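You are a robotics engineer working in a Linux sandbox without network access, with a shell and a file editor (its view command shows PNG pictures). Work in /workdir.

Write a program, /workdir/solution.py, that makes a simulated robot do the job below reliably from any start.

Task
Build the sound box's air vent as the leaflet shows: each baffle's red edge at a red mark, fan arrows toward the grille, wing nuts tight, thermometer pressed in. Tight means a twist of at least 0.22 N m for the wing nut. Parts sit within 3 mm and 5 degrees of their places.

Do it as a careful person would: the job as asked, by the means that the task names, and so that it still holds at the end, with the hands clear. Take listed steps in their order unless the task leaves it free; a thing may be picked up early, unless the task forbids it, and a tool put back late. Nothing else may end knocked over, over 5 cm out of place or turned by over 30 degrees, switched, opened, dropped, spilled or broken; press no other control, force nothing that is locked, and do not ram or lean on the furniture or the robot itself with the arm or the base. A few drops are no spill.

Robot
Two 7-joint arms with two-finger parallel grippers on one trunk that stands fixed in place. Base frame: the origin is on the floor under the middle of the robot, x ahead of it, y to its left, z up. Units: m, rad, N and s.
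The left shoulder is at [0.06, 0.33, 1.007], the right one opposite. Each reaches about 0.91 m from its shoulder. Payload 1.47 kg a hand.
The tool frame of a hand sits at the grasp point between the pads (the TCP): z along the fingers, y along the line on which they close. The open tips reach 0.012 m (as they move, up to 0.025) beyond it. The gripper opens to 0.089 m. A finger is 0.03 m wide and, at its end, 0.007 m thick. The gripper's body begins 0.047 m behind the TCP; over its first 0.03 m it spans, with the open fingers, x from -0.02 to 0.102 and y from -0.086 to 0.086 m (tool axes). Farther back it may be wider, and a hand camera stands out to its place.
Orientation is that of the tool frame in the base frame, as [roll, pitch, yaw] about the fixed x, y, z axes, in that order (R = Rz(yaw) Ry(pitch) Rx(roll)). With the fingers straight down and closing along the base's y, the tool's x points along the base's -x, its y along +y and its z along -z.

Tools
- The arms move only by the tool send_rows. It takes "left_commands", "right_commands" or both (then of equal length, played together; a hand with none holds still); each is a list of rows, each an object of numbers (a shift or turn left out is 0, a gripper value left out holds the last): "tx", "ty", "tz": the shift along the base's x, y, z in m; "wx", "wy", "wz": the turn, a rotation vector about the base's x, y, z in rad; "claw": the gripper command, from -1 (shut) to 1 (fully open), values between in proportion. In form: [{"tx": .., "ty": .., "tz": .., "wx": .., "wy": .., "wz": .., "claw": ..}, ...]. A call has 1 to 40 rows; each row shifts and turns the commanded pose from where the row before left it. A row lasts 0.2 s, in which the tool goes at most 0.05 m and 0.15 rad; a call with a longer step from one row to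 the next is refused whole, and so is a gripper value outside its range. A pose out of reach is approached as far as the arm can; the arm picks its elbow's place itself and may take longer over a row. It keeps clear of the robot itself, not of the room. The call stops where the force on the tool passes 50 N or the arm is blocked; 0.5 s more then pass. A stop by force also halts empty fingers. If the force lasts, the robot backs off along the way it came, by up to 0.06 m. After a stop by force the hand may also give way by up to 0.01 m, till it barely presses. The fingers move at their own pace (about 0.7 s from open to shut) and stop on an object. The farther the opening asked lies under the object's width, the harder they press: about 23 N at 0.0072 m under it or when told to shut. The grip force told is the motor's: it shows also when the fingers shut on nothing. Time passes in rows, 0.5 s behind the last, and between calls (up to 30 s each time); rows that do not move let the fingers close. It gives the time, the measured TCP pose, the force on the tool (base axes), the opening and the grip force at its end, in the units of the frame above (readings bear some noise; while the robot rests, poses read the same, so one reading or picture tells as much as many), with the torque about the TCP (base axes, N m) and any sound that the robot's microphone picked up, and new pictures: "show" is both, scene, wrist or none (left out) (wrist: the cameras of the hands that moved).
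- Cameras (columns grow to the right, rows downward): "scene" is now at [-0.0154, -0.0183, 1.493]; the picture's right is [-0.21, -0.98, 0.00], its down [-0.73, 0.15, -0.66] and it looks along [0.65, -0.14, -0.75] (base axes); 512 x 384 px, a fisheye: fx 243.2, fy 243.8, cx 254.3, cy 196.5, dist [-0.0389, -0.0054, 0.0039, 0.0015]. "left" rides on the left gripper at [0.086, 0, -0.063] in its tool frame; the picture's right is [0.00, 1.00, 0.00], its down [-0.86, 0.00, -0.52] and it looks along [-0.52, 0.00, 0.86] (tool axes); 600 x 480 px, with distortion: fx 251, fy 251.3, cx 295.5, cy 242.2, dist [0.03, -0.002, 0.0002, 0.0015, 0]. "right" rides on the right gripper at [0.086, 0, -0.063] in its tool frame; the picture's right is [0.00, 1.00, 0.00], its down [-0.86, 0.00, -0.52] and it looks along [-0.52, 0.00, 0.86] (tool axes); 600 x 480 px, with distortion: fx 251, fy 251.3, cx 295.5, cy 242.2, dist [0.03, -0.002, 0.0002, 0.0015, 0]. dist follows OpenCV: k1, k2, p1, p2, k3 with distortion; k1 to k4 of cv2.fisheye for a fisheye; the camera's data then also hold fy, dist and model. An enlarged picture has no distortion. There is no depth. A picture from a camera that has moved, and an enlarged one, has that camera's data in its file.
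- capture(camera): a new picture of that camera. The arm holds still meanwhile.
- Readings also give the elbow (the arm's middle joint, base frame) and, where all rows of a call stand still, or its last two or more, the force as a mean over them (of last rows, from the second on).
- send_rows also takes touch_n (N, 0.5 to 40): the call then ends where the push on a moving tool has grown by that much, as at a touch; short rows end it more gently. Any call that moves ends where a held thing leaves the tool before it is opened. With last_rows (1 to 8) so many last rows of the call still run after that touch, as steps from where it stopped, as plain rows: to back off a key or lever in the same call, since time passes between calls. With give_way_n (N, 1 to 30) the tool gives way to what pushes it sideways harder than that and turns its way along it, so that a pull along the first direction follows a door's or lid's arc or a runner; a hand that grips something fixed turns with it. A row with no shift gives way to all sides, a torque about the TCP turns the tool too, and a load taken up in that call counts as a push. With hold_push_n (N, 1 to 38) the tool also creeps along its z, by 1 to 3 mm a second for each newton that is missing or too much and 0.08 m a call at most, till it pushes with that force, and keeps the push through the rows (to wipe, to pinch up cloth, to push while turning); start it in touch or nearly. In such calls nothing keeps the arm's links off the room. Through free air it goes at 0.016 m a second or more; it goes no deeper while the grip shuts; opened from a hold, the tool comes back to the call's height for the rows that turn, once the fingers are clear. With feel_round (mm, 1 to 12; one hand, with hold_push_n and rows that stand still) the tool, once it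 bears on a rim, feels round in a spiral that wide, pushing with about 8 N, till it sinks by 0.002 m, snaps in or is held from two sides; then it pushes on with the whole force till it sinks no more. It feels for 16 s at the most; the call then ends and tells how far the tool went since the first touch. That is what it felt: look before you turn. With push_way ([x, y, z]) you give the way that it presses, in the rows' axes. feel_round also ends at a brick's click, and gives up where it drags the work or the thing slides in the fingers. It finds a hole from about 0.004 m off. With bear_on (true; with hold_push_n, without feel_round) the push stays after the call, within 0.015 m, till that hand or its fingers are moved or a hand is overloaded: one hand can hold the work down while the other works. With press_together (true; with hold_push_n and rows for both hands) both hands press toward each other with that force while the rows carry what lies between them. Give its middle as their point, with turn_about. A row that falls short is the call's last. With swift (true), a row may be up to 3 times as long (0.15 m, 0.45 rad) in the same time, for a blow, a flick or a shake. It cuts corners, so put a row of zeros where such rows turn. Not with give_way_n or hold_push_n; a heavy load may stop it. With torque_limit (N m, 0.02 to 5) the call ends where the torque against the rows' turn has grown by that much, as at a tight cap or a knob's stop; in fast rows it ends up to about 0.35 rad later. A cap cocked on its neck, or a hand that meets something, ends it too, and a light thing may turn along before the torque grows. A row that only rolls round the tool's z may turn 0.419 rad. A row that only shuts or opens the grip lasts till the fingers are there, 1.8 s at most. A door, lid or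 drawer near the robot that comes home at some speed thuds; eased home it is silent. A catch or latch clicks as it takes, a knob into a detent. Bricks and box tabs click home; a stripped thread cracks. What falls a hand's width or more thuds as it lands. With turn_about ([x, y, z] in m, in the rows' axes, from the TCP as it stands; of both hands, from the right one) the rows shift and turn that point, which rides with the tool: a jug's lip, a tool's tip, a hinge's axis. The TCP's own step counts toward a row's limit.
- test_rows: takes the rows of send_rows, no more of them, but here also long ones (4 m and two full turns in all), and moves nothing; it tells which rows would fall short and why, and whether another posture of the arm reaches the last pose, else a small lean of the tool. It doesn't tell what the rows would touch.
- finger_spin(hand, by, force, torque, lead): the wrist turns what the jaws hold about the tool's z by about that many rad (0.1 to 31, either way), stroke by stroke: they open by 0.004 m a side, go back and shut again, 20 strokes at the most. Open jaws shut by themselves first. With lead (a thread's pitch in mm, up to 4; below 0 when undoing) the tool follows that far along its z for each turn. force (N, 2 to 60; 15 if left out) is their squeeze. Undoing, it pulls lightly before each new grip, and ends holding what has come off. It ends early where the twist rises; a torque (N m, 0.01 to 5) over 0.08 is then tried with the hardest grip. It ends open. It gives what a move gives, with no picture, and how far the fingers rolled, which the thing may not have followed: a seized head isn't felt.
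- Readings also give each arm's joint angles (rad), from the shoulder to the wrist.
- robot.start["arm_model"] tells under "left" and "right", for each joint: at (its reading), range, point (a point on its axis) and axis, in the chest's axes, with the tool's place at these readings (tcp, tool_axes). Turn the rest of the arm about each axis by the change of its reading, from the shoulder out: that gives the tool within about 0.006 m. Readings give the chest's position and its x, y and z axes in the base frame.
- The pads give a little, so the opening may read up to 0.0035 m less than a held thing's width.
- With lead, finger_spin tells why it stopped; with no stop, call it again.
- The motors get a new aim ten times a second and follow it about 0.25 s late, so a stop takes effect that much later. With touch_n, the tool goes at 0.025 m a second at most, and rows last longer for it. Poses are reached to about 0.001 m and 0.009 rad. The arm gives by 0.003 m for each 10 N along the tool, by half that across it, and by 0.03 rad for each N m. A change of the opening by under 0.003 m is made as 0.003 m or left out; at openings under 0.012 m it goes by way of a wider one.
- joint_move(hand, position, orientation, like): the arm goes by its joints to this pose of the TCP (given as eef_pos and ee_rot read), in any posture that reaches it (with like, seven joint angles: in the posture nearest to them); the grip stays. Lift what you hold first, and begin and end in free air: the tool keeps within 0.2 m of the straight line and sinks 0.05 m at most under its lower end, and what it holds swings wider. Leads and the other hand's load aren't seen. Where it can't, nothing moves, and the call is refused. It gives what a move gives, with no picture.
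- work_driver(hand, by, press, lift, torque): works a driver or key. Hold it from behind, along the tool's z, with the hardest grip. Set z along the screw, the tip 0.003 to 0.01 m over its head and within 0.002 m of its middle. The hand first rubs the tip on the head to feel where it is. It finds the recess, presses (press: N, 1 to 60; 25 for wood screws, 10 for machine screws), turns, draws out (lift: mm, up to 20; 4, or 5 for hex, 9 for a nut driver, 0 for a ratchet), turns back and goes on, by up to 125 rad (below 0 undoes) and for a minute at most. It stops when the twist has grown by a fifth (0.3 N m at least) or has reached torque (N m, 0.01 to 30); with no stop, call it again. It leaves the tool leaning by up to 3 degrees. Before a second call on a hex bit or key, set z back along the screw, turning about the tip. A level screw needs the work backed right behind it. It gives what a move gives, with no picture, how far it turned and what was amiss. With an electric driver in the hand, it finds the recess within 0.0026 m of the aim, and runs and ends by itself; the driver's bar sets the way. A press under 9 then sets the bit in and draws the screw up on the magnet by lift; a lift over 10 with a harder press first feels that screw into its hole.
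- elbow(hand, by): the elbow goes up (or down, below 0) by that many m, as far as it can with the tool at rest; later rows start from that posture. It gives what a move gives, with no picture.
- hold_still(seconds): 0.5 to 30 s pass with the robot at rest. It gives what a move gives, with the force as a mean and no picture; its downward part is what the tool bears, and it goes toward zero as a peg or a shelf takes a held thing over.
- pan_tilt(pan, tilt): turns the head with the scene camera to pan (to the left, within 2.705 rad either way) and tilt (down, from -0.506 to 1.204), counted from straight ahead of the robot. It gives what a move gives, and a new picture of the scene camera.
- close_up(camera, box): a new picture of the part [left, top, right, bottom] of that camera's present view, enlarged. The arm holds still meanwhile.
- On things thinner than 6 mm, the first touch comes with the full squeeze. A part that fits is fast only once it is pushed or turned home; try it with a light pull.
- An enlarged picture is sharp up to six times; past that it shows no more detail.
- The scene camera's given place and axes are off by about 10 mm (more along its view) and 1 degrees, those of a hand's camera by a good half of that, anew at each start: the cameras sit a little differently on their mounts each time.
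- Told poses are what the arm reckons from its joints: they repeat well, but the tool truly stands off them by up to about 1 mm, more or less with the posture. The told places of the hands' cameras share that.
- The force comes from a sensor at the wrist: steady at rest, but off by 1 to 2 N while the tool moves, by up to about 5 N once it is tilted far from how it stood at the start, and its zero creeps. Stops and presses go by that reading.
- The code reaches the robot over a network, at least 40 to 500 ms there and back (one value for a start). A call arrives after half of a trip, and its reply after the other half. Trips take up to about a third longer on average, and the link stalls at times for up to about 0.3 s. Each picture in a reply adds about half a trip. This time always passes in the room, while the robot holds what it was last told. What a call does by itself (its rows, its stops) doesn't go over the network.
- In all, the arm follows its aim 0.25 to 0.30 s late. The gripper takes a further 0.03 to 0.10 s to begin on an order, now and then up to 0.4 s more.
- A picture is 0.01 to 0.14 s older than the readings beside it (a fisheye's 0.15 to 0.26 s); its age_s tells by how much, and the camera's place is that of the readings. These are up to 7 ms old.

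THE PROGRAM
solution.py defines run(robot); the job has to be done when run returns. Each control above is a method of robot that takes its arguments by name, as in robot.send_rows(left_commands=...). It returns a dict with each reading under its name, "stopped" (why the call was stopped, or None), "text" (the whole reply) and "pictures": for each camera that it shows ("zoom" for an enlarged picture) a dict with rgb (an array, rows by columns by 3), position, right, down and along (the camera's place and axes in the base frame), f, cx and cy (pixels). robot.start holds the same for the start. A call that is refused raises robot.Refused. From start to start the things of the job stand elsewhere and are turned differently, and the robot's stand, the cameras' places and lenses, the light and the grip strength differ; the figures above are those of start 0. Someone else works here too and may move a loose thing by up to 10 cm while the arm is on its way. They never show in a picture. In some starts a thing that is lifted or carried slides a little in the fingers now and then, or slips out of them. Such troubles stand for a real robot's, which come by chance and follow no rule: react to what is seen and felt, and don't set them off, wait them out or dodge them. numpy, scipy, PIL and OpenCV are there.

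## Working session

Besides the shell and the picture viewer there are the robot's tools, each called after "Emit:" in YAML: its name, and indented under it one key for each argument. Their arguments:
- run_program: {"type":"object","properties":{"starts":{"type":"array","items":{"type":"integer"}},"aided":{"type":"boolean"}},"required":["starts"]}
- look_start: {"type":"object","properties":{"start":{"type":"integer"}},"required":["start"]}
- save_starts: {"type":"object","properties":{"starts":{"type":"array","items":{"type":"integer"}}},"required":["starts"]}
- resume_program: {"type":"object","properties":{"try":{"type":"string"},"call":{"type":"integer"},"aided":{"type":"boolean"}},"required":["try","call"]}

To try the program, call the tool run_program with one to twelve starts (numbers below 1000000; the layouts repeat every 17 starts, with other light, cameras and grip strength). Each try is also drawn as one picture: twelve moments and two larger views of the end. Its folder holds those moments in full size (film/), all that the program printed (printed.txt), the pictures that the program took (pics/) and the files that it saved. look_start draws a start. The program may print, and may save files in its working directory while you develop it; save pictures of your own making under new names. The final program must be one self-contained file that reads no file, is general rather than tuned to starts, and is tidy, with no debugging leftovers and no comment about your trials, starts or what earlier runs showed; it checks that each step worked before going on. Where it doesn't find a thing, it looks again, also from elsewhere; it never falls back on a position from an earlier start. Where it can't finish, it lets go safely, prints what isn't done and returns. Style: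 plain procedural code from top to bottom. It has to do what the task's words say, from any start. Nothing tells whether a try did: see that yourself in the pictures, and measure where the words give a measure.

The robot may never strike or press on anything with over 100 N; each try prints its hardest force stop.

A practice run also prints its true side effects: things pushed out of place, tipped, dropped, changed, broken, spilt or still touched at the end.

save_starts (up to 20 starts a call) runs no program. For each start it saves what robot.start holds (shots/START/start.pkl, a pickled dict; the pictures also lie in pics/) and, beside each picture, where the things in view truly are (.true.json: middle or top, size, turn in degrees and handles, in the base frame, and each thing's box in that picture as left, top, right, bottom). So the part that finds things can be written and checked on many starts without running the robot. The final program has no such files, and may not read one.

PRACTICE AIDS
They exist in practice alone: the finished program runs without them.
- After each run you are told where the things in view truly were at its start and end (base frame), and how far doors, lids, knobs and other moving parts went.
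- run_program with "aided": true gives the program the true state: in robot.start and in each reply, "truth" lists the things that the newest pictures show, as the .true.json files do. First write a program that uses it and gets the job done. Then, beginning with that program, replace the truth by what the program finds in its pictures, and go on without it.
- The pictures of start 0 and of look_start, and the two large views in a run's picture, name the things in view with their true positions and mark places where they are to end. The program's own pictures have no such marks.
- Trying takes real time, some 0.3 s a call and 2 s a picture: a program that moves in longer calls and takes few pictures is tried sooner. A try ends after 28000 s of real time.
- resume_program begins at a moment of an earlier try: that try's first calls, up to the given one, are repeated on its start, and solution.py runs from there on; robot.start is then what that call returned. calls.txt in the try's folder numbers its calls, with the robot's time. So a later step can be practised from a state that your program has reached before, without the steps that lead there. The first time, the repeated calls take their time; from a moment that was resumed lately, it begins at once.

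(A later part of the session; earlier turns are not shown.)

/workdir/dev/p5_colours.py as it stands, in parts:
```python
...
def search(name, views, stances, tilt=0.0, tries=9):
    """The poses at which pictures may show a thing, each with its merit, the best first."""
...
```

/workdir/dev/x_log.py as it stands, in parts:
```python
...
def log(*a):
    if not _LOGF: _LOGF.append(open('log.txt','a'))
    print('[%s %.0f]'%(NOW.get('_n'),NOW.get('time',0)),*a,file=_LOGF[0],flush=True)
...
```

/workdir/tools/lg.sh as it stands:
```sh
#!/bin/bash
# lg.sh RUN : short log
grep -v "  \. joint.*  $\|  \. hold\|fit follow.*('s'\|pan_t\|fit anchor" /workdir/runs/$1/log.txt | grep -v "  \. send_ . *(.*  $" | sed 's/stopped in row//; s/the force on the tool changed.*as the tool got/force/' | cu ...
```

```bash
cd /workdir; L(){ tools/lg.sh 040_start$1 ${4:-175} | awk -F'[][ ]' -v a=$2 -v b=$3 '$2>=a && $2<=b' | grep -v "SEARCH thermo\|SEARCH leaf\|fit follow duct"; }; L 9 1867 1937 | grep -v "SEARCH\|FOLLOW"; echo; L 2 237 448 | grep "PLAN\|TROUBLE\|fit follow grille\|touch_n': 4"; echo;  L 4 92 284 | grep "PLAN\|TROUBLE\|filter.*\[[0-9]*, " | head -12
```

```text
[1867 4652] fit follow grille [('l', 1867)] share 0.82 d (0.3 0.1 0.1 | -0.1 0.0 0.2) ERR(-0.6 -0.8 -0.0 yaw -0 tilt 0/180)
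[1867 4652] RESULT step (['grille'], 149, [0.0, 180.0]) OK
[1867 4652] STEP 3 put_in_plate (['baffle 1', 'baffle 2', 'baffle 3', 'baffle 4'], -88, [0.0]) real 9348 cpu 2452 MB 278
[1867 4652] PLAN  baffle 4 left to None cost 2.4 grasp (0.0 -15.0 40.0 | 180.0 0.0 -90.0) 6.5s
[1876 4672] fit follow baffle 4 [('l', 1876)] share 0.96 d (1.7 0.0 0.4 | 0.2 -0.0 -0.7) ERR(-0.3 0.3 -0.8 yaw -0 tilt 0/0)
[1877 4674]   . send_ l {'touch_n': 6} (708.8 375.5 865.2 | -179.3 -0.1 171.8) F [0.2, 0.5, -0.5] M [-0.04, 0.06, -0.02] w 34.0 g 0.1  
[1878 4677]   . send_ l {'touch_n': 4} (709.0 375.4 820.8 | -179.3 -0.1 171.8) F [0.4, 0.5, -0.5] M [-0.02, 0.09, -0.01] w 34.0 g 0.1  
[1880 4681]   . send_ l {'touch_n': 12} (709.1 375.1 851.2 | -179.9 -0.1 171.8) F [0.6, 0.1, -1.0] M [0.03, 0.11, -0.01] w 18.1 g 27.5  
[1886 4691] fit sight_load baffle 4 [('l', 1886)] share 0.85 d (3.8 -0.6 2.4 | 0.4 0.3 0.1) ERR(3.7 -0.8 2.1 yaw -0 tilt 1/0)
[1887 4694]   . send_ l {'touch_n': 5} (734.8 371.3 845.8 | 179.0 -0.2 -8.4) F [0.4, 0.5, -0.7] M [-0.04, 0.07, -0.02] w 18.1 g 28.1  
[1888 4696]   . send_ l {'touch_n': 5} (735.3 371.3 838.3 | 179.1 -0.4 -8.4) F [1.4, 0.5, -0.2] M [-0.03, 0.05, -0.03] w 18.1 g 27.6 STOP  5 (left hand): force 
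[1888 4696] LOWER baffle 4 20.3
[1890 4697] fit sight_load baffle 4 [('l', 1890)] share 0.83 d (0.5 0.0 0.3 | 0.0 -0.2 -0.0) ERR(3.7 -0.7 2.2 yaw -0 tilt 1/1)
[1891 4700]   . send_ l {'touch_n': 5} (733.8 371.5 845.5 | 179.0 0.2 -8.4) F [0.4, 0.2, -0.7] M [0.01, 0.09, -0.02] w 18.1 g 27.2  
[1892 4702]   . send_ l {'touch_n': 5} (734.3 371.5 837.7 | 179.0 0.3 -8.4) F [0.3, 0.6, -0.8] M [-0.04, 0.06, -0.02] w 18.1 g 28.2 STOP  6 (left hand): force 
[1892 4702] LOWER baffle 4 20.1
[1894 4703] fit sight_load baffle 4 [('l', 1894)] share 0.82 d (0.3 -0.1 0.2 | -0.1 -0.5 0.0) ERR(4.2 -0.6 2.5 yaw -0 tilt 1/1)
[1895 4705]   . send_ l {'touch_n': 5} (733.3 371.3 845.2 | 179.0 0.2 -8.4) F [0.2, 0.3, -0.9] M [0.0, 0.04, -0.02] w 18.1 g 27.9  
[1896 4707]   . send_ l {'touch_n': 5} (733.9 371.2 836.3 | 179.0 0.6 -8.4) F [0.3, 0.6, -1.1] M [-0.04, 0.08, -0.01] w 18.1 g 27.9 STOP  7 (left hand): force 
[1896 4707] LOWER baffle 4 18.9
[1898 4709] fit sight_load baffle 4 [('l', 1898)] share 0.81 d (-0.2 0.1 0.8 | 0.2 2.0 -0.0) ERR(4.5 -0.9 2.4 yaw -0 tilt 2/2)
[1899 4712]   . send_ l {'touch_n': 5} (733.3 371.2 845.5 | 179.1 -1.7 -8.4) F [0.1, 0.3, -1.1] M [-0.01, 0.05, -0.03] w 18.1 g 27.9  
[1900 4713]   . send_ l {'touch_n': 5} (733.3 370.9 837.5 | 179.1 -1.4 -8.3) F [0.3, 0.1, -1.0] M [0.02, 0.07, -0.02] w 18.1 g 28.0 STOP  6 (left hand): force 
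[1900 4713] LOWER baffle 4 20.5
[1901 4715] TROUBLE the baffle does not go down into its place
[1902 4717]   . send_ l {'touch_n': 12} (733.5 371.8 887.8 | 179.1 -1.4 -8.9) F [0.3, 0.6, -1.2] M [-0.04, 0.06, -0.02] w 18.1 g 28.4  
[1908 4727] fit sight_load baffle 4 [('l', 1908)] share 0.83 d (0.7 0.0 -0.2 | 0.1 0.4 -0.0) ERR(-3.9 0.8 1.8 yaw 0 tilt 1/1)
[1909 4730]   . send_ l {'touch_n': 5} (713.8 373.9 845.6 | 179.9 -1.3 171.4) F [0.1, 0.3, -0.9] M [0.01, 0.03, -0.01] w 18.1 g 27.6  
[1910 4732]   . send_ l {'touch_n': 5} (714.1 373.8 836.8 | 180.0 -1.1 171.4) F [0.5, 0.2, 0.0] M [-0.08, -0.02, -0.03] w 18.1 g 27.8 STOP  6 (left hand): force 
[1910 4732] LOWER baffle 4 19.2
[1911 4733]   . send_ l {'touch_n': 4} (714.5 374.1 836.6 | 180.0 -0.9 171.4) F [0.5, 0.4, -0.6] M [-0.02, 0.03, -0.02] w 18.1 g 28.2 STOP  2 (left hand): force 
[1937 4791] STEP 3 put_in_plate (['baffle 1', 'baffle 2', 'baffle 3', 'baffle 4'], -88, [0.0]) real 9587 cpu 2527 MB 278
[1937 4791] PLAN HANDOVER baffle 4 left to None cost 7.3 grasp (-0.0 -12.9 39.6 | 180.0 20.0 90.0) 20.0s

[237 556] TROUBLE injected drop
[263 612] PLAN HANDOVER grille right to None cost 5.6 grasp (-25.5 -45.0 0.0 | -173.0 -90.0 0.0) 71.7s
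[269 649] fit follow grille [('r', 269)] share 0.92 d (-0.1 -0.0 -0.2 | 0.0 -0.0 -0.3) ERR(-0.6 0.1 -0.7 yaw 1 tilt 92/88)
[271 654]   . send_ r {'touch_n': 4} (579.1 -312.6 780.4 | 179.1 2.2 -4.7) F [-0.1, -0.2, 0.7] M [0.03, 0.04, 0.01] w 24.3 g 0.1 STOP  14 (right hand): force 
[274 659] TROUBLE the fingers did not close on the grille
[297 712] PLAN HANDOVER grille right to None cost 6.2 grasp (-25.5 0.0 45.0 | 97.0 0.0 90.0) 81.3s
[303 751] fit follow grille [('r', 303)] share 1.00 d (0.1 -0.1 0.0 | 0.1 -0.2 0.0) ERR(-0.4 0.0 -0.4 yaw -1 tilt 87/87)
[305 757]   . send_ r {'touch_n': 4} (537.8 -274.5 777.0 | -175.7 -8.4 -93.2) F [-0.4, 0.0, 1.1] M [0.01, 0.01, 0.01] w 23.7 g 0.1 STOP  14 (right hand): force 
[308 762] TROUBLE the grille slipped out of the fingers
[333 818] PLAN HANDOVER grille right to None cost 6.0 grasp (-25.5 45.0 -0.0 | 173.0 -90.0 0.0) 71.3s
[339 858] fit follow grille [('r', 339)] share 0.97 d (0.4 0.3 -0.1 | -0.2 -0.4 -0.0) ERR(0.6 0.1 -1.0 yaw 6 tilt 88/88)
[341 864]   . send_ r {'touch_n': 4} (568.4 -364.1 780.4 | 174.5 -1.9 -169.4) F [0.3, -0.3, 0.5] M [0.02, 0.01, 0.01] w 23.7 g 0.0 STOP  14 (right hand): force 
[344 868] TROUBLE the fingers did not close on the grille
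[367 921] PLAN HANDOVER grille right to None cost 5.7 grasp (-25.5 -45.0 0.0 | -173.0 -90.0 0.0) 80.8s
[373 958] fit follow grille [('r', 373)] share 0.86 d (-0.8 0.1 -0.6 | -0.1 -0.4 -0.1) ERR(-0.9 0.9 -1.0 yaw 23 tilt 90/90)
[375 964]   . send_ r {'touch_n': 4} (568.5 -371.8 779.4 | -173.2 0.2 6.1) F [0.6, -0.1, 0.6] M [0.03, 0.04, 0.03] w 23.7 g 0.2 STOP  14 (right hand): force 
[377 966] TROUBLE the grille slipped out of the fingers
[402 1021] PLAN HANDOVER grille right to None cost 5.7 grasp (-25.5 -45.0 0.0 | -173.0 -90.0 0.0) 66.5s
[408 1058] fit follow grille [('r', 408)] share 0.89 d (-0.5 -0.1 -0.3 | -0.1 -0.2 -0.1) ERR(-0.7 0.2 -0.9 yaw -20 tilt 90/90)
[410 1063]   . send_ r {'touch_n': 4} (572.8 -378.0 779.3 | -172.8 0.0 6.3) F [0.3, -0.2, 1.1] M [0.03, 0.07, 0.02] w 23.7 g 0.0 STOP  14 (right hand): force 
[412 1066] TROUBLE the grille slipped out of the fingers
[437 1121] PLAN HANDOVER grille right to None cost 5.6 grasp (25.5 45.0 0.0 | 7.0 -90.0 0.0) 78.3s
[443 1158] fit follow grille [('r', 443)] share 0.91 d (-0.9 0.1 -0.5 | -0.0 -0.3 -0.1) ERR(-0.8 0.1 -0.8 yaw -88 tilt 90/90)
[445 1163]   . send_ r {'touch_n': 4} (571.5 -375.7 779.1 | -173.0 0.0 6.6) F [0.6, -0.3, 0.8] M [0.03, 0.07, 0.02] w 25.0 g 0.1 STOP  14 (right hand): force 
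[448 1168] TROUBLE the fingers did not close on the grille
[448 1168] PLAN  baffle 4 left to duct cost 0.9 grasp (0.0 -12.5 39.4 | 180.0 -25.0 -90.0) 13.6s

[92 228] TROUBLE injected drop
[119 289] SEARCH filter [113, 116, 119] ['0.44', '0.40', '0.40'] (592.9 -152.7 781.8 | 0.0 0.1 86.0) ERR(0.9 -2.7 -4.2 yaw -0 tilt 0/0) 36.2s
[119 289] SEARCH filter [113, 116, 119] ['0.73', '0.72', '0.72'] (591.4 -150.9 785.4 | -0.2 2.0 86.1) ERR(-0.6 -0.9 -0.6 yaw 0 tilt 2/0) 66.1s
[119 289] TROUBLE no hand can bring the filter to its place
[130 327] PLAN  filter right to duct cost 0.7 grasp (-0.0 -1.6 39.8 | 180.0 -15.0 90.0) 8.2s
[137 367] TROUBLE the filter is not where it was
[162 426] SEARCH filter [156, 159, 162] ['0.35', '0.35', '0.34'] (592.7 -155.8 779.9 | 0.1 -0.1 86.0) ERR(0.7 -5.8 -6.1 yaw 0 tilt 0/0) 38.9s
[162 426] SEARCH filter [156, 159, 162] ['0.68', '0.61', '0.54'] (592.6 -153.8 786.2 | -179.6 4.6 86.2) ERR(0.6 -3.8 0.2 yaw 0 tilt 175/0) 50.6s
[162 426] TROUBLE no hand can bring the filter to its place
[186 513] SEARCH filter [179, 183, 186] ['0.69', '0.52', '0.51'] (579.6 -149.2 785.1 | 0.0 -0.4 -94.2) ERR(-12.4 0.8 -0.9 yaw -0 tilt 0/0) 26.9s
[186 513] SEARCH filter [179, 183, 186] ['0.77', '0.74', '0.74'] (592.5 -150.3 785.1 | 89.8 0.7 85.9) ERR(0.5 -0.3 -0.9 yaw -0 tilt 90/0) 51.8s
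[186 513] TROUBLE no hand can bring the filter to its place
```

```bash
cd /workdir; cat tools/slides.py; python3 tools/slides.py 2>&1 | tail -50 | cut -c1-170; grep -h "fit sight_load.*\[('.', [0-9]*)\] " runs/0[1-4]*/log.txt | cut -c1-170 | awk '{$1="";$2="";print}' | grep -v thermo | tail -40
```

```text
import sys,re,glob,numpy as np
for f in sorted(sum([glob.glob(f'runs/{a}/log.txt') for a in sys.argv[1:]],[])):
    out=[];last=None
    for l in open(f):
        m=re.search(r"\[(\d+) .*fit sight_load ([a-z ]+?)( \d)? \[.*share ([\d.]+) d \(([-\d.]+) ([-\d.]+) ([-\d.]+) \| ([-\d.]+) ([-\d.]+) ([-\d.]+)\) ERR\(([-\d.]+) ([-\d.]+) ([-\d.]+)",l)
        if m and m[1]!=last:
            last=m[1];v=np.array(m.groups()[4:],float);d=v[:3]-v[6:]
            out.append('%s %.0f/%.0f/%.0f'%(m[2][:3],np.hypot(*d[:2]),d[2],np.linalg.norm(v[3:6])))
        if 'left the tool' in l and 'TROUBLE' not in l: out.append('DROP')
    print(f[5:-8],' | '.join(out[:14]))
  fit sight_load grille [('r', 376)] share 0.34 d (0.1 -0.0 -0.3 | 0.2 -0.5 -0.0) ERR(-8.6 0.8 16.2 yaw 0 tilt 1/1)
  fit sight_load grille [('r', 376)] share 0.97 d (5.0 -0.1 -13.5 | 0.2 6.7 0.0) ERR(-3.7 0.7 -3.3 yaw 1 tilt 6/1)
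  fit sight_load fan [('r', 417)] share 0.73 d (-0.6 -0.1 -0.2 | -0.5 0.6 -0.4) ERR(-0.9 1.0 -1.0 yaw 0 tilt 1/0)
  fit sight_load fan [('r', 417)] share 0.74 d (0.0 -0.1 6.0 | -0.2 -0.0 0.0) ERR(-0.9 0.9 -1.0 yaw 0 tilt 1/0)
  fit sight_load baffle 4 [('l', 219)] share 0.85 d (-0.7 0.2 -1.8 | -0.1 0.0 0.1) ERR(0.5 1.0 0.1 yaw 0 tilt 0/1)
  fit sight_load baffle 3 [('l', 193)] share 0.83 d (1.0 -0.2 0.8 | 0.2 0.7 -0.2) ERR(0.9 -1.2 1.1 yaw -1 tilt 1/0)
  fit sight_load filter [('r', 272)] share 0.76 d (1.0 -0.0 -0.3 | 0.3 1.0 -0.1) ERR(1.1 0.2 0.1 yaw 0 tilt 1/0)
  fit sight_load fan [('r', 332)] share 0.47 d (0.9 -0.1 -0.1 | 0.7 -0.2 0.3) ERR(0.9 0.1 0.0 yaw -0 tilt 1/89)
  fit sight_load fan [('r', 332)] share 0.32 d (7.2 -0.9 -0.3 | -0.2 0.4 -0.5) ERR(8.2 -0.9 -6.3 yaw -1 tilt 1/89)
  fit sight_load grille [('r', 394)] share 0.84 d (-0.2 -0.8 -0.4 | -0.4 -0.4 0.1) ERR(-0.9 0.0 0.6 yaw -0 tilt 1/180)
  fit sight_load filter [('r', 271)] share 0.68 d (0.1 -0.5 0.4 | 0.4 0.0 0.3) ERR(-0.2 -0.1 0.1 yaw 0 tilt 90/90)
  fit sight_load filter [('r', 271)] share 0.68 d (-0.0 -0.0 6.1 | 0.0 0.0 0.0) ERR(-0.2 -0.1 0.2 yaw 0 tilt 90/90)
  fit sight_load fan [('r', 315)] share 0.79 d (-0.1 -0.4 -1.0 | 0.2 -1.3 -1.2) ERR(-0.3 0.2 -1.1 yaw -2 tilt 91/134)
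  fit sight_load grille [('r', 361)] share 0.89 d (-0.1 0.2 -0.4 | -0.5 -0.2 0.3) ERR(-0.7 1.4 -0.1 yaw -0 tilt 90/90)
  fit sight_load baffle 4 [('l', 189)] share 0.83 d (0.7 -0.3 -3.8 | 0.0 -0.7 -0.1) ERR(0.2 1.1 0.1 yaw -0 tilt 1/0)
  fit sight_load baffle 4 [('l', 185)] share 0.84 d (1.9 -0.5 2.3 | 0.2 1.2 -0.6) ERR(1.0 -1.0 1.4 yaw -0 tilt 1/0)
  fit sight_load baffle 2 [('l', 348)] share 0.69 d (-1.8 1.3 2.1 | 0.4 1.2 -0.7) ERR(-0.5 1.4 0.9 yaw -1 tilt 1/1)
  fit sight_load baffle 2 [('l', 348)] share 0.67 d (-0.1 0.1 10.9 | -0.9 -1.2 -0.0) ERR(-0.6 1.4 5.8 yaw -1 tilt 1/1)
  fit sight_load fan [('r', 1460)] share 0.77 d (0.3 -0.8 -0.7 | 0.9 -0.8 -0.2) ERR(0.0 0.6 -1.2 yaw -1 tilt 91/44)
  fit sight_load grille [('l', 1617)] share 0.98 d (0.7 0.6 -1.2 | 0.0 0.1 -0.5) ERR(-0.4 0.1 -1.1 yaw 0 tilt 135/45)
  fit sight_load filter [('r', 212)] share 0.82 d (-0.6 0.4 -0.9 | -3.6 0.0 0.5) ERR(-0.3 1.3 -1.0 yaw 0 tilt 49/90)
  fit sight_load grille [('r', 407)] share 0.79 d (0.7 1.3 -0.0 | -0.1 -1.0 -0.6) ERR(0.2 1.1 -0.3 yaw -2 tilt 45/135)
  fit sight_load filter [('r', 175)] share 0.79 d (1.2 0.8 -0.6 | 0.2 0.5 0.5) ERR(-0.5 -0.5 -0.7 yaw -0 tilt 135/45)
  fit sight_load grille [('r', 326)] share 0.85 d (-5.1 2.2 -1.8 | 1.1 1.3 1.1) ERR(-6.1 0.6 -0.9 yaw 0 tilt 91/91)
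  fit sight_load baffle 4 [('l', 578)] share 0.93 d (0.1 -1.1 -0.9 | 1.0 -1.4 1.9) ERR(0.1 -1.1 0.3 yaw 3 tilt 46/46)
  fit sight_load grille [('r', 409)] share 0.83 d (0.1 -0.4 0.1 | 0.0 -0.1 0.1) ERR(0.5 -0.2 -0.2 yaw 0 tilt 45/45)
  fit sight_load filter [('r', 131)] share 0.68 d (-0.1 -0.7 -0.1 | 0.4 0.2 0.2) ERR(0.3 -0.8 -0.2 yaw 0 tilt 90/45)
  fit sight_load filter [('r', 131)] share 0.70 d (0.1 -0.1 6.2 | -0.0 0.4 0.0) ERR(0.4 -0.8 0.0 yaw 1 tilt 89/45)
  fit sight_load fan [('r', 217)] share 0.79 d (0.1 -0.8 -0.4 | 0.0 0.3 -0.3) ERR(0.3 0.0 -0.7 yaw -1 tilt 90/45)
  fit sight_load grille [('r', 301)] share 0.90 d (0.4 -0.1 0.5 | -0.1 0.1 -0.1) ERR(0.2 0.1 -1.0 yaw -1 tilt 135/135)
  fit sight_load fan [('r', 1684)] share 0.59 d (-2.5 -0.8 0.8 | 2.4 1.1 -1.1) ERR(-2.5 -0.7 -1.6 yaw -0 tilt 137/90)
  fit sight_load fan [('r', 1684)] share 0.64 d (-0.4 -1.3 1.3 | -0.6 -2.3 -1.9) ERR(-2.9 -2.0 -6.3 yaw -4 tilt 137/90)
  fit sight_load grille [('r', 1842)] share 0.90 d (-0.7 0.7 0.1 | -0.7 -0.1 0.0) ERR(-0.3 0.0 -0.2 yaw -0 tilt 134/134)
  fit sight_load baffle 4 [('l', 1886)] share 0.85 d (3.8 -0.6 2.4 | 0.4 0.3 0.1) ERR(3.7 -0.8 2.1 yaw -0 tilt 1/0)
  fit sight_load baffle 4 [('l', 1890)] share 0.83 d (0.5 0.0 0.3 | 0.0 -0.2 -0.0) ERR(3.7 -0.7 2.2 yaw -0 tilt 1/1)
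  fit sight_load baffle 4 [('l', 1894)] share 0.82 d (0.3 -0.1 0.2 | -0.1 -0.5 0.0) ERR(4.2 -0.6 2.5 yaw -0 tilt 1/1)
  fit sight_load baffle 4 [('l', 1898)] share 0.81 d (-0.2 0.1 0.8 | 0.2 2.0 -0.0) ERR(4.5 -0.9 2.4 yaw -0 tilt 2/2)
  fit sight_load baffle 4 [('l', 1908)] share 0.83 d (0.7 0.0 -0.2 | 0.1 0.4 -0.0) ERR(-3.9 0.8 1.8 yaw 0 tilt 1/1)
  fit sight_load baffle 4 [('l', 1956)] share 0.77 d (-0.2 -0.0 0.0 | 0.2 -0.5 0.4) ERR(0.2 1.2 0.6 yaw 0 tilt 90/89)
  fit sight_load baffle 4 [('r', 2017)] share 0.90 d (-0.1 -0.7 -0.3 | 0.6 0.2 0.5) ERR(0.5 -0.4 0.5 yaw 1 tilt 44/45)
```

```bash
cd /workdir; cat > /tmp/p.py <<'E'
import re,glob
for f in sorted(glob.glob('runs/040*/log.txt')):
    L=open(f).read().split('\n');plan=None
    for i,l in enumerate(L):
        if 'PLAN' in l: plan=l if re.search(r'(filter|grille|fan) .*grasp \(-?[23]\d\.',l) else None
        if plan and "'touch_n': 4" in l:
            g=lambda l:(re.search(r'\([-\d.]+ [-\d.]+ ([-\d.]+) \|',l)[1],re.search(r'F \[.*?([-\d.]+)\]',l)[1],re.search(r' w ([\d.]+)',l)[1]) if ' w ' in l else None
            fo=[x for x in L[i-3:i] if 'fit follow' in x]
            bad=[x for x in L[i:i+9] if 'TROUBLE' in x]
            print(f[9:-8],l.split()[0],re.search(r'(filter|grille|fan)',plan)[1],re.search(r'grasp (\(.*\))',plan)[1],fo and re.search(r'ERR\(([^y]*)',fo[-1])[1],'STOP' in l,g(l),g(L[i+1]),g(L[i+2]),bad and bad[0].split('TROUBLE')[1][:24] or 'ok');plan=None
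E
python3 /tmp/p.py | tr -d "'"
```

```text
start1 [132 filter (-29.5 18.0 45.5 | 97.0 0.0 90.0) 0.0 0.5 -0.4  True (775.1, 0.3, 22.4) (776.6, 2.1, 7.6) (790.3, -0.3, 0.0)  the filter slipped out 
start1 [1453 fan (31.4 0.0 44.3 | -93.0 0.0 90.0) -0.3 0.9 -0.0  True (782.4, 0.3, 19.6) (782.8, 0.8, 5.6) (812.3, -1.2, 5.6) ok
start1 [1538 grille (-25.5 -45.0 18.0 | -173.0 -90.0 0.0) -0.6 0.9 -0.3  False (859.6, 2.9, 23.6) (858.9, 1.1, 0.0) (859.3, 1.0, 24.0)  the fingers did not clo
start1 [1575 grille (-25.5 -45.0 18.0 | -7.0 90.0 0.0) 0.0 0.2 -0.6  False (859.4, 1.7, 24.4) (858.4, 0.2, 0.0) (859.2, 1.2, 24.0)  the fingers did not clo
start1 [1610 grille (-25.5 45.0 -18.0 | 7.0 90.0 0.0) -0.3 0.0 -0.8  True (861.9, 1.0, 24.4) (862.7, 2.7, 8.8) (891.9, -0.5, 8.8) ok
start11 [130 filter (-29.5 -18.0 45.5 | -97.0 0.0 -90.0) 0.6 -0.1 0.2  False (886.3, 2.9, 22.8) (884.8, 1.1, 0.0) (886.5, 2.7, 22.8)  the fingers did not clo
start11 [168 filter (-29.5 18.0 45.5 | -97.0 0.0 -90.0) -0.1 -0.4 -0.4  False (879.3, 4.1, 22.8) (875.9, 1.8, 0.0) (878.7, 5.0, 22.8)  the fingers did not clo
start11 [205 filter (-29.5 18.0 45.5 | -97.0 0.0 -90.0) 0.3 -0.8 0.2  True (884.6, 1.6, 22.8) (885.6, 2.7, 8.0) (914.4, -0.1, 8.0) ok
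start11 [366 grille (25.5 18.0 45.0 | 97.0 0.0 -90.0) 0.1 -0.3 -0.0  True (764.9, 0.4, 23.6) (766.0, 0.9, 16.3) (765.7, 0.4, 23.9)  the fingers did not clo
start11 [400 grille (-25.5 45.0 18.0 | 7.0 90.0 0.0) 0.3 -0.8 -0.3  True (766.5, 1.6, 23.9) (767.2, 3.5, 9.1) (796.4, 0.1, 9.1) ok
start14 [127 filter (-29.5 18.0 45.5 | 97.0 0.0 90.0) 0.1 0.4 -0.1  False (866.5, 0.6, 22.8) (866.6, 0.2, 0.0) (866.5, -0.2, 22.8)  the fingers did not clo
start14 [165 filter (33.6 17.3 46.0 | -96.1 3.5 119.8) -0.6 0.1 1.2  True (809.0, 0.1, 22.8) (809.6, 1.1, 8.0) (837.9, -0.7, 8.0) ok
start14 [319 grille (28.9 45.4 24.9 | 180.0 -45.0 -173.0) -0.1 0.1 -0.8  False (797.2, -1.2, 24.3) (797.0, -1.2, 9.1) (827.4, -1.9, 9.1) ok
start2 [271 grille (-25.5 -45.0 0.0 | -173.0 -90.0 0.0) -0.6 0.1 -0.7  True (780.4, 0.7, 24.3) (782.9, 4.4, 0.0) (784.1, 1.0, 24.0)  the fingers did not clo
start2 [305 grille (-25.5 0.0 45.0 | 97.0 0.0 90.0) -0.4 0.0 -0.4  True (777.0, 1.1, 23.7) (778.0, 2.8, 9.0) (806.1, -0.8, 9.0)  the grille slipped out 
start2 [341 grille (-25.5 45.0 -0.0 | 173.0 -90.0 0.0) 0.6 0.1 -1.0  True (780.4, 0.5, 23.7) (782.9, 1.0, 0.0) (784.3, 2.9, 24.0)  the fingers did not clo
start2 [375 grille (-25.5 -45.0 0.0 | -173.0 -90.0 0.0) -0.9 0.9 -1.0  True (779.4, 0.6, 23.7) (781.1, 3.6, 8.0) (782.8, 1.4, 0.0)  the grille slipped out 
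start2 [410 grille (-25.5 -45.0 0.0 | -173.0 -90.0 0.0) -0.7 0.2 -0.9  True (779.3, 1.1, 23.7) (780.5, 2.9, 8.3) (788.1, 0.3, 0.0)  the grille slipped out 
start2 [445 grille (25.5 45.0 0.0 | 7.0 -90.0 0.0) -0.8 0.1 -0.8  True (779.1, 0.8, 25.0) (782.7, 1.3, 0.0) (784.2, 2.9, 24.0)  the fingers did not clo
start7 [124 filter (29.5 18.0 45.5 | -97.0 0.0 90.0) 0.9 -0.2 -0.1  True (787.2, 0.8, 22.9) (788.3, 2.0, 8.1) (817.2, -0.4, 8.1) ok
start7 [209 fan (-31.4 0.0 44.3 | -93.0 0.0 -90.0) 0.1 0.8 -1.9  True (775.3, 0.8, 20.3) (775.4, 0.2, 5.7) (804.9, -1.4, 5.7) ok
start7 [294 grille (-25.5 0.0 45.0 | 97.0 0.0 90.0) 0.6 0.7 -1.4  True (763.2, 1.1, 23.7) (764.8, 2.9, 8.8) (793.7, -0.9, 8.8) ok
start9 [1674 fan (-34.8 6.7 44.5 | 92.1 2.1 45.0) -0.2 -0.4 -0.8  True (780.4, 0.2, 20.3) (780.4, -0.1, 2.9) (810.5, -1.0, 2.9) ok
start9 [1764 grille (-25.5 -45.0 0.0 | -7.0 90.0 0.0) -0.2 -0.6 -0.2  True (782.0, 0.5, 23.6) (783.0, 2.2, 8.7) (792.3, -0.6, 0.0)  the grille slipped out 
start9 [1800 grille (-25.5 -45.0 18.0 | -7.0 90.0 0.0) 0.3 -0.0 -0.8  True (782.1, -0.3, 23.6) (783.1, 2.0, 0.0) (784.7, 3.2, 23.9)  the fingers did not clo
start9 [1835 grille (25.5 0.0 45.0 | 97.0 0.0 -90.0) 0.6 0.2 -0.4  True (771.8, 0.7, 23.6) (773.8, 3.0, 8.7) (802.3, -0.7, 8.7) ok
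```

```bash
cd /workdir; L(){ tools/lg.sh 040_start$1 ${4:-185} | awk -F'[][ ]' -v a=$2 -v b=$3 '$2>=a && $2<=b' | grep -v "SEARCH thermo\|SEARCH leaf"; }; L 11 681 790 | grep "lid\|touch_n': 4\|g 2" | head -24; for s in 0 1 7; do echo; grep -A60 "dropped lid" runs/040_start$s/log.txt | grep "SEARCH duct\|SEARCH lid\|follow duct" | head -5 | cut -c1-185; done
```

```text
[681 1863]   . send_ r  (608.8 -40.9 968.6 | -179.8 -0.3 -83.8) F [-1.0, 0.0, 0.8] M [0.01, -0.14, 0.0] w 0.0 g 22.7  thud, thud
[681 1863] RESULT dropped lid [ 0.522 -0.032  0.913]
[696 1879] SEARCH lid [696] ['0.46', '0.45', '0.45'] (466.7 -62.8 729.9 | -0.0 -0.0 113.9) ERR(12.7 -9.8 0.4 yaw -0 tilt 0/180) 6.1s
[696 1879] FOLLOW lid False
[696 1879] SEARCH lid [696] ['0.46', '0.45', '0.45'] (466.7 -62.8 729.9 | -0.0 -0.0 113.9) ERR(12.7 -9.8 0.4 yaw -0 tilt 0/180) 7.0s
[708 1928] SEARCH lid [702, 705, 708] ['0.34', '0.34', '0.33'] (460.1 -53.9 731.0 | -0.1 -0.1 114.0) ERR(6.1 -0.9 1.5 yaw -0 tilt 0/180) 20.0s
[708 1928] SEARCH lid [702, 705, 708] ['0.37', '0.37', '0.36'] (461.3 -52.6 727.2 | 1.5 8.1 111.9) ERR(6.8 2.7 -2.4 yaw -2 tilt 8/180) 28.0s
[708 1928] fit best_find lid [('r', 702), ('r', 705), ('r', 708)] share 0.44 d (-1.3 1.2 3.5 | -5.5 -1.9 -1.2) ERR(4.2 1.8 4.9 yaw -1 tilt 6/180)
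[721 1976] SEARCH lid [714, 717, 721] ['0.36', '0.35', '0.34'] (451.0 -87.6 730.8 | 0.1 -0.0 113.9) ERR(-3.0 -34.6 1.3 yaw -0 tilt 0/180) 6.9s
[721 1976] SEARCH lid [714, 717, 721] ['0.43', '0.41', '0.40'] (439.0 -50.8 718.0 | 5.7 -10.2 110.4) ERR(-12.4 0.0 -11.8 yaw -4 tilt 12/180) 11.7s
[721 1976] fit best_find lid [('r', 714), ('r', 717), ('r', 721)] share 0.43 d (5.2 2.6 0.4 | -4.3 11.6 -0.4) ERR(5.5 -30.8 1.3 yaw -1 tilt 12/180)
[736 2029] SEARCH lid [728, 732, 736] ['0.43', '0.43', '0.42'] (445.9 -55.6 733.5 | 0.1 -0.3 113.1) ERR(-8.0 -2.6 4.0 yaw -1 tilt 0/180) 5.1s
[736 2029] SEARCH lid [728, 732, 736] ['0.58', '0.44', '0.44'] (452.1 -50.7 738.7 | 0.2 4.3 -67.1) ERR(-1.5 1.2 9.2 yaw -1 tilt 4/180) 13.2s
[736 2029] fit best_find lid [('l', 728), ('l', 732), ('l', 736)] share 0.63 d (9.4 -2.8 13.1 | -2.3 4.1 0.3) ERR(2.6 -4.8 17.1 yaw -1 tilt 5/180)
[736 2029] STEP 7 put_on_lid () real 6071 cpu 1481 MB 283
[736 2029] PLAN  lid right to duct cost 0.2 grasp (-0.0 -0.0 36.5 | 180.0 0.0 180.0) 0.1s
[744 2073] fit follow lid [('r', 744)] share 0.49 d (0.0 12.5 0.0 | 0.8 -0.2 0.6) ERR(2.6 7.5 17.2 yaw -0 tilt 4/180)
[744 2073] FOLLOW lid False
[744 2073] TROUBLE the lid is not where it was
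[757 2087] FOLLOW lid False
[757 2087] SEARCH lid [757] ['0.46', '0.46', '0.45'] (470.2 -61.0 730.0 | -0.0 0.0 113.9) ERR(16.2 -8.0 0.5 yaw -0 tilt 0/180) 2.8s
[757 2087] FOLLOW lid False
[757 2087] SEARCH lid [757] ['0.46', '0.46', '0.45'] (470.2 -61.0 730.0 | -0.0 0.0 113.9) ERR(16.2 -8.0 0.5 yaw -0 tilt 0/180) 1.7s
[769 2135] SEARCH lid [763, 766, 769] ['0.29', '0.28', '0.28'] (460.1 -54.0 729.6 | -0.0 -0.0 114.0) ERR(6.1 -1.0 0.1 yaw -0 tilt 0/180) 6.5s

[409 932] fit follow duct [('s', 409)] share 0.24 d (-0.8 -0.2 -0.0 | 0.0 0.0 0.1) ERR(-0.4 0.5 0.0 yaw -0 tilt 0/0)
[409 932] SEARCH duct [409] ['0.23', '0.23', '0.21'] (679.1 -136.0 730.4 | -0.1 -0.0 86.1) ERR(-5.0 -4.0 0.4 yaw -7 tilt 0/0) 24.1s
[409 932] SEARCH lid [409] ['0.65', '0.65', '0.65'] (838.5 -195.5 729.9 | 0.0 -0.0 85.9) ERR(162.5 -64.5 -119.6 yaw -2 tilt 0/15) 10.9s
[409 932] fit follow duct [('s', 409)] share 0.23 d (0.2 0.0 0.0 | 0.0 -0.1 0.0) ERR(-4.9 -4.0 0.4 yaw -7 tilt 0/0)
[409 932] SEARCH duct [409] ['0.22', '0.22', '0.22'] (679.4 -135.9 730.2 | 0.1 -0.0 -93.9) ERR(-4.7 -3.9 0.2 yaw -7 tilt 0/0) 27.0s

[1742 4351] fit follow duct [('s', 1742)] share 0.25 d (10.7 -4.9 0.3 | -0.1 -0.0 -0.8) ERR(10.3 -4.1 0.7 yaw -1 tilt 0/0)
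[1742 4351] SEARCH duct [1742] ['0.18', '0.18', '0.14'] (564.2 -99.8 730.2 | -0.0 0.1 92.4) ERR(-16.8 -3.8 0.2 yaw -1 tilt 0/0) 5.6s
[1742 4351] SEARCH lid [1742] ['0.45', '0.45', '0.44'] (694.5 -64.8 730.0 | 0.0 0.0 -85.6) ERR(137.5 24.2 -114.5 yaw 2 tilt 0/15) 2.4s
[1742 4351] fit follow duct [('s', 1742)] share 0.21 d (-8.4 -0.8 -0.1 | 0.5 -0.1 0.4) ERR(-25.4 -5.1 0.1 yaw -0 tilt 1/0)
[1742 4351] SEARCH duct [1742] ['0.25', '0.25', '0.25'] (591.6 -100.1 730.4 | 0.0 -0.1 -87.7) ERR(10.5 -4.0 0.4 yaw -1 tilt 0/0) 5.1s

[590 1626] fit follow duct [('s', 590)] share 0.27 d (8.8 -4.9 -0.2 | -0.7 -0.1 2.4) ERR(8.7 -3.6 -0.3 yaw 3 tilt 1/0)
[590 1626] SEARCH duct [590] ['0.24', '0.24', '0.19'] (630.8 -142.5 729.8 | 0.0 0.0 83.1) ERR(10.8 -6.5 -0.2 yaw 6 tilt 0/0) 17.6s
[590 1626] SEARCH lid [590] ['0.66', '0.65', '0.63'] (612.5 -141.6 730.0 | -0.0 -0.0 -102.9) ERR(22.5 -15.6 -112.5 yaw -5 tilt 0/15) 9.3s
[590 1626] fit follow duct [('s', 590)] share 0.23 d (0.0 -0.0 -0.1 | -0.0 0.0 -0.0) ERR(10.9 -6.4 -0.2 yaw 6 tilt 0/0)
[590 1626] SEARCH duct [590] ['0.21', '0.21', '0.21'] (739.0 -118.6 730.1 | 0.0 0.0 83.1) ERR(119.0 17.4 0.1 yaw 6 tilt 0/0) 19.3s
```

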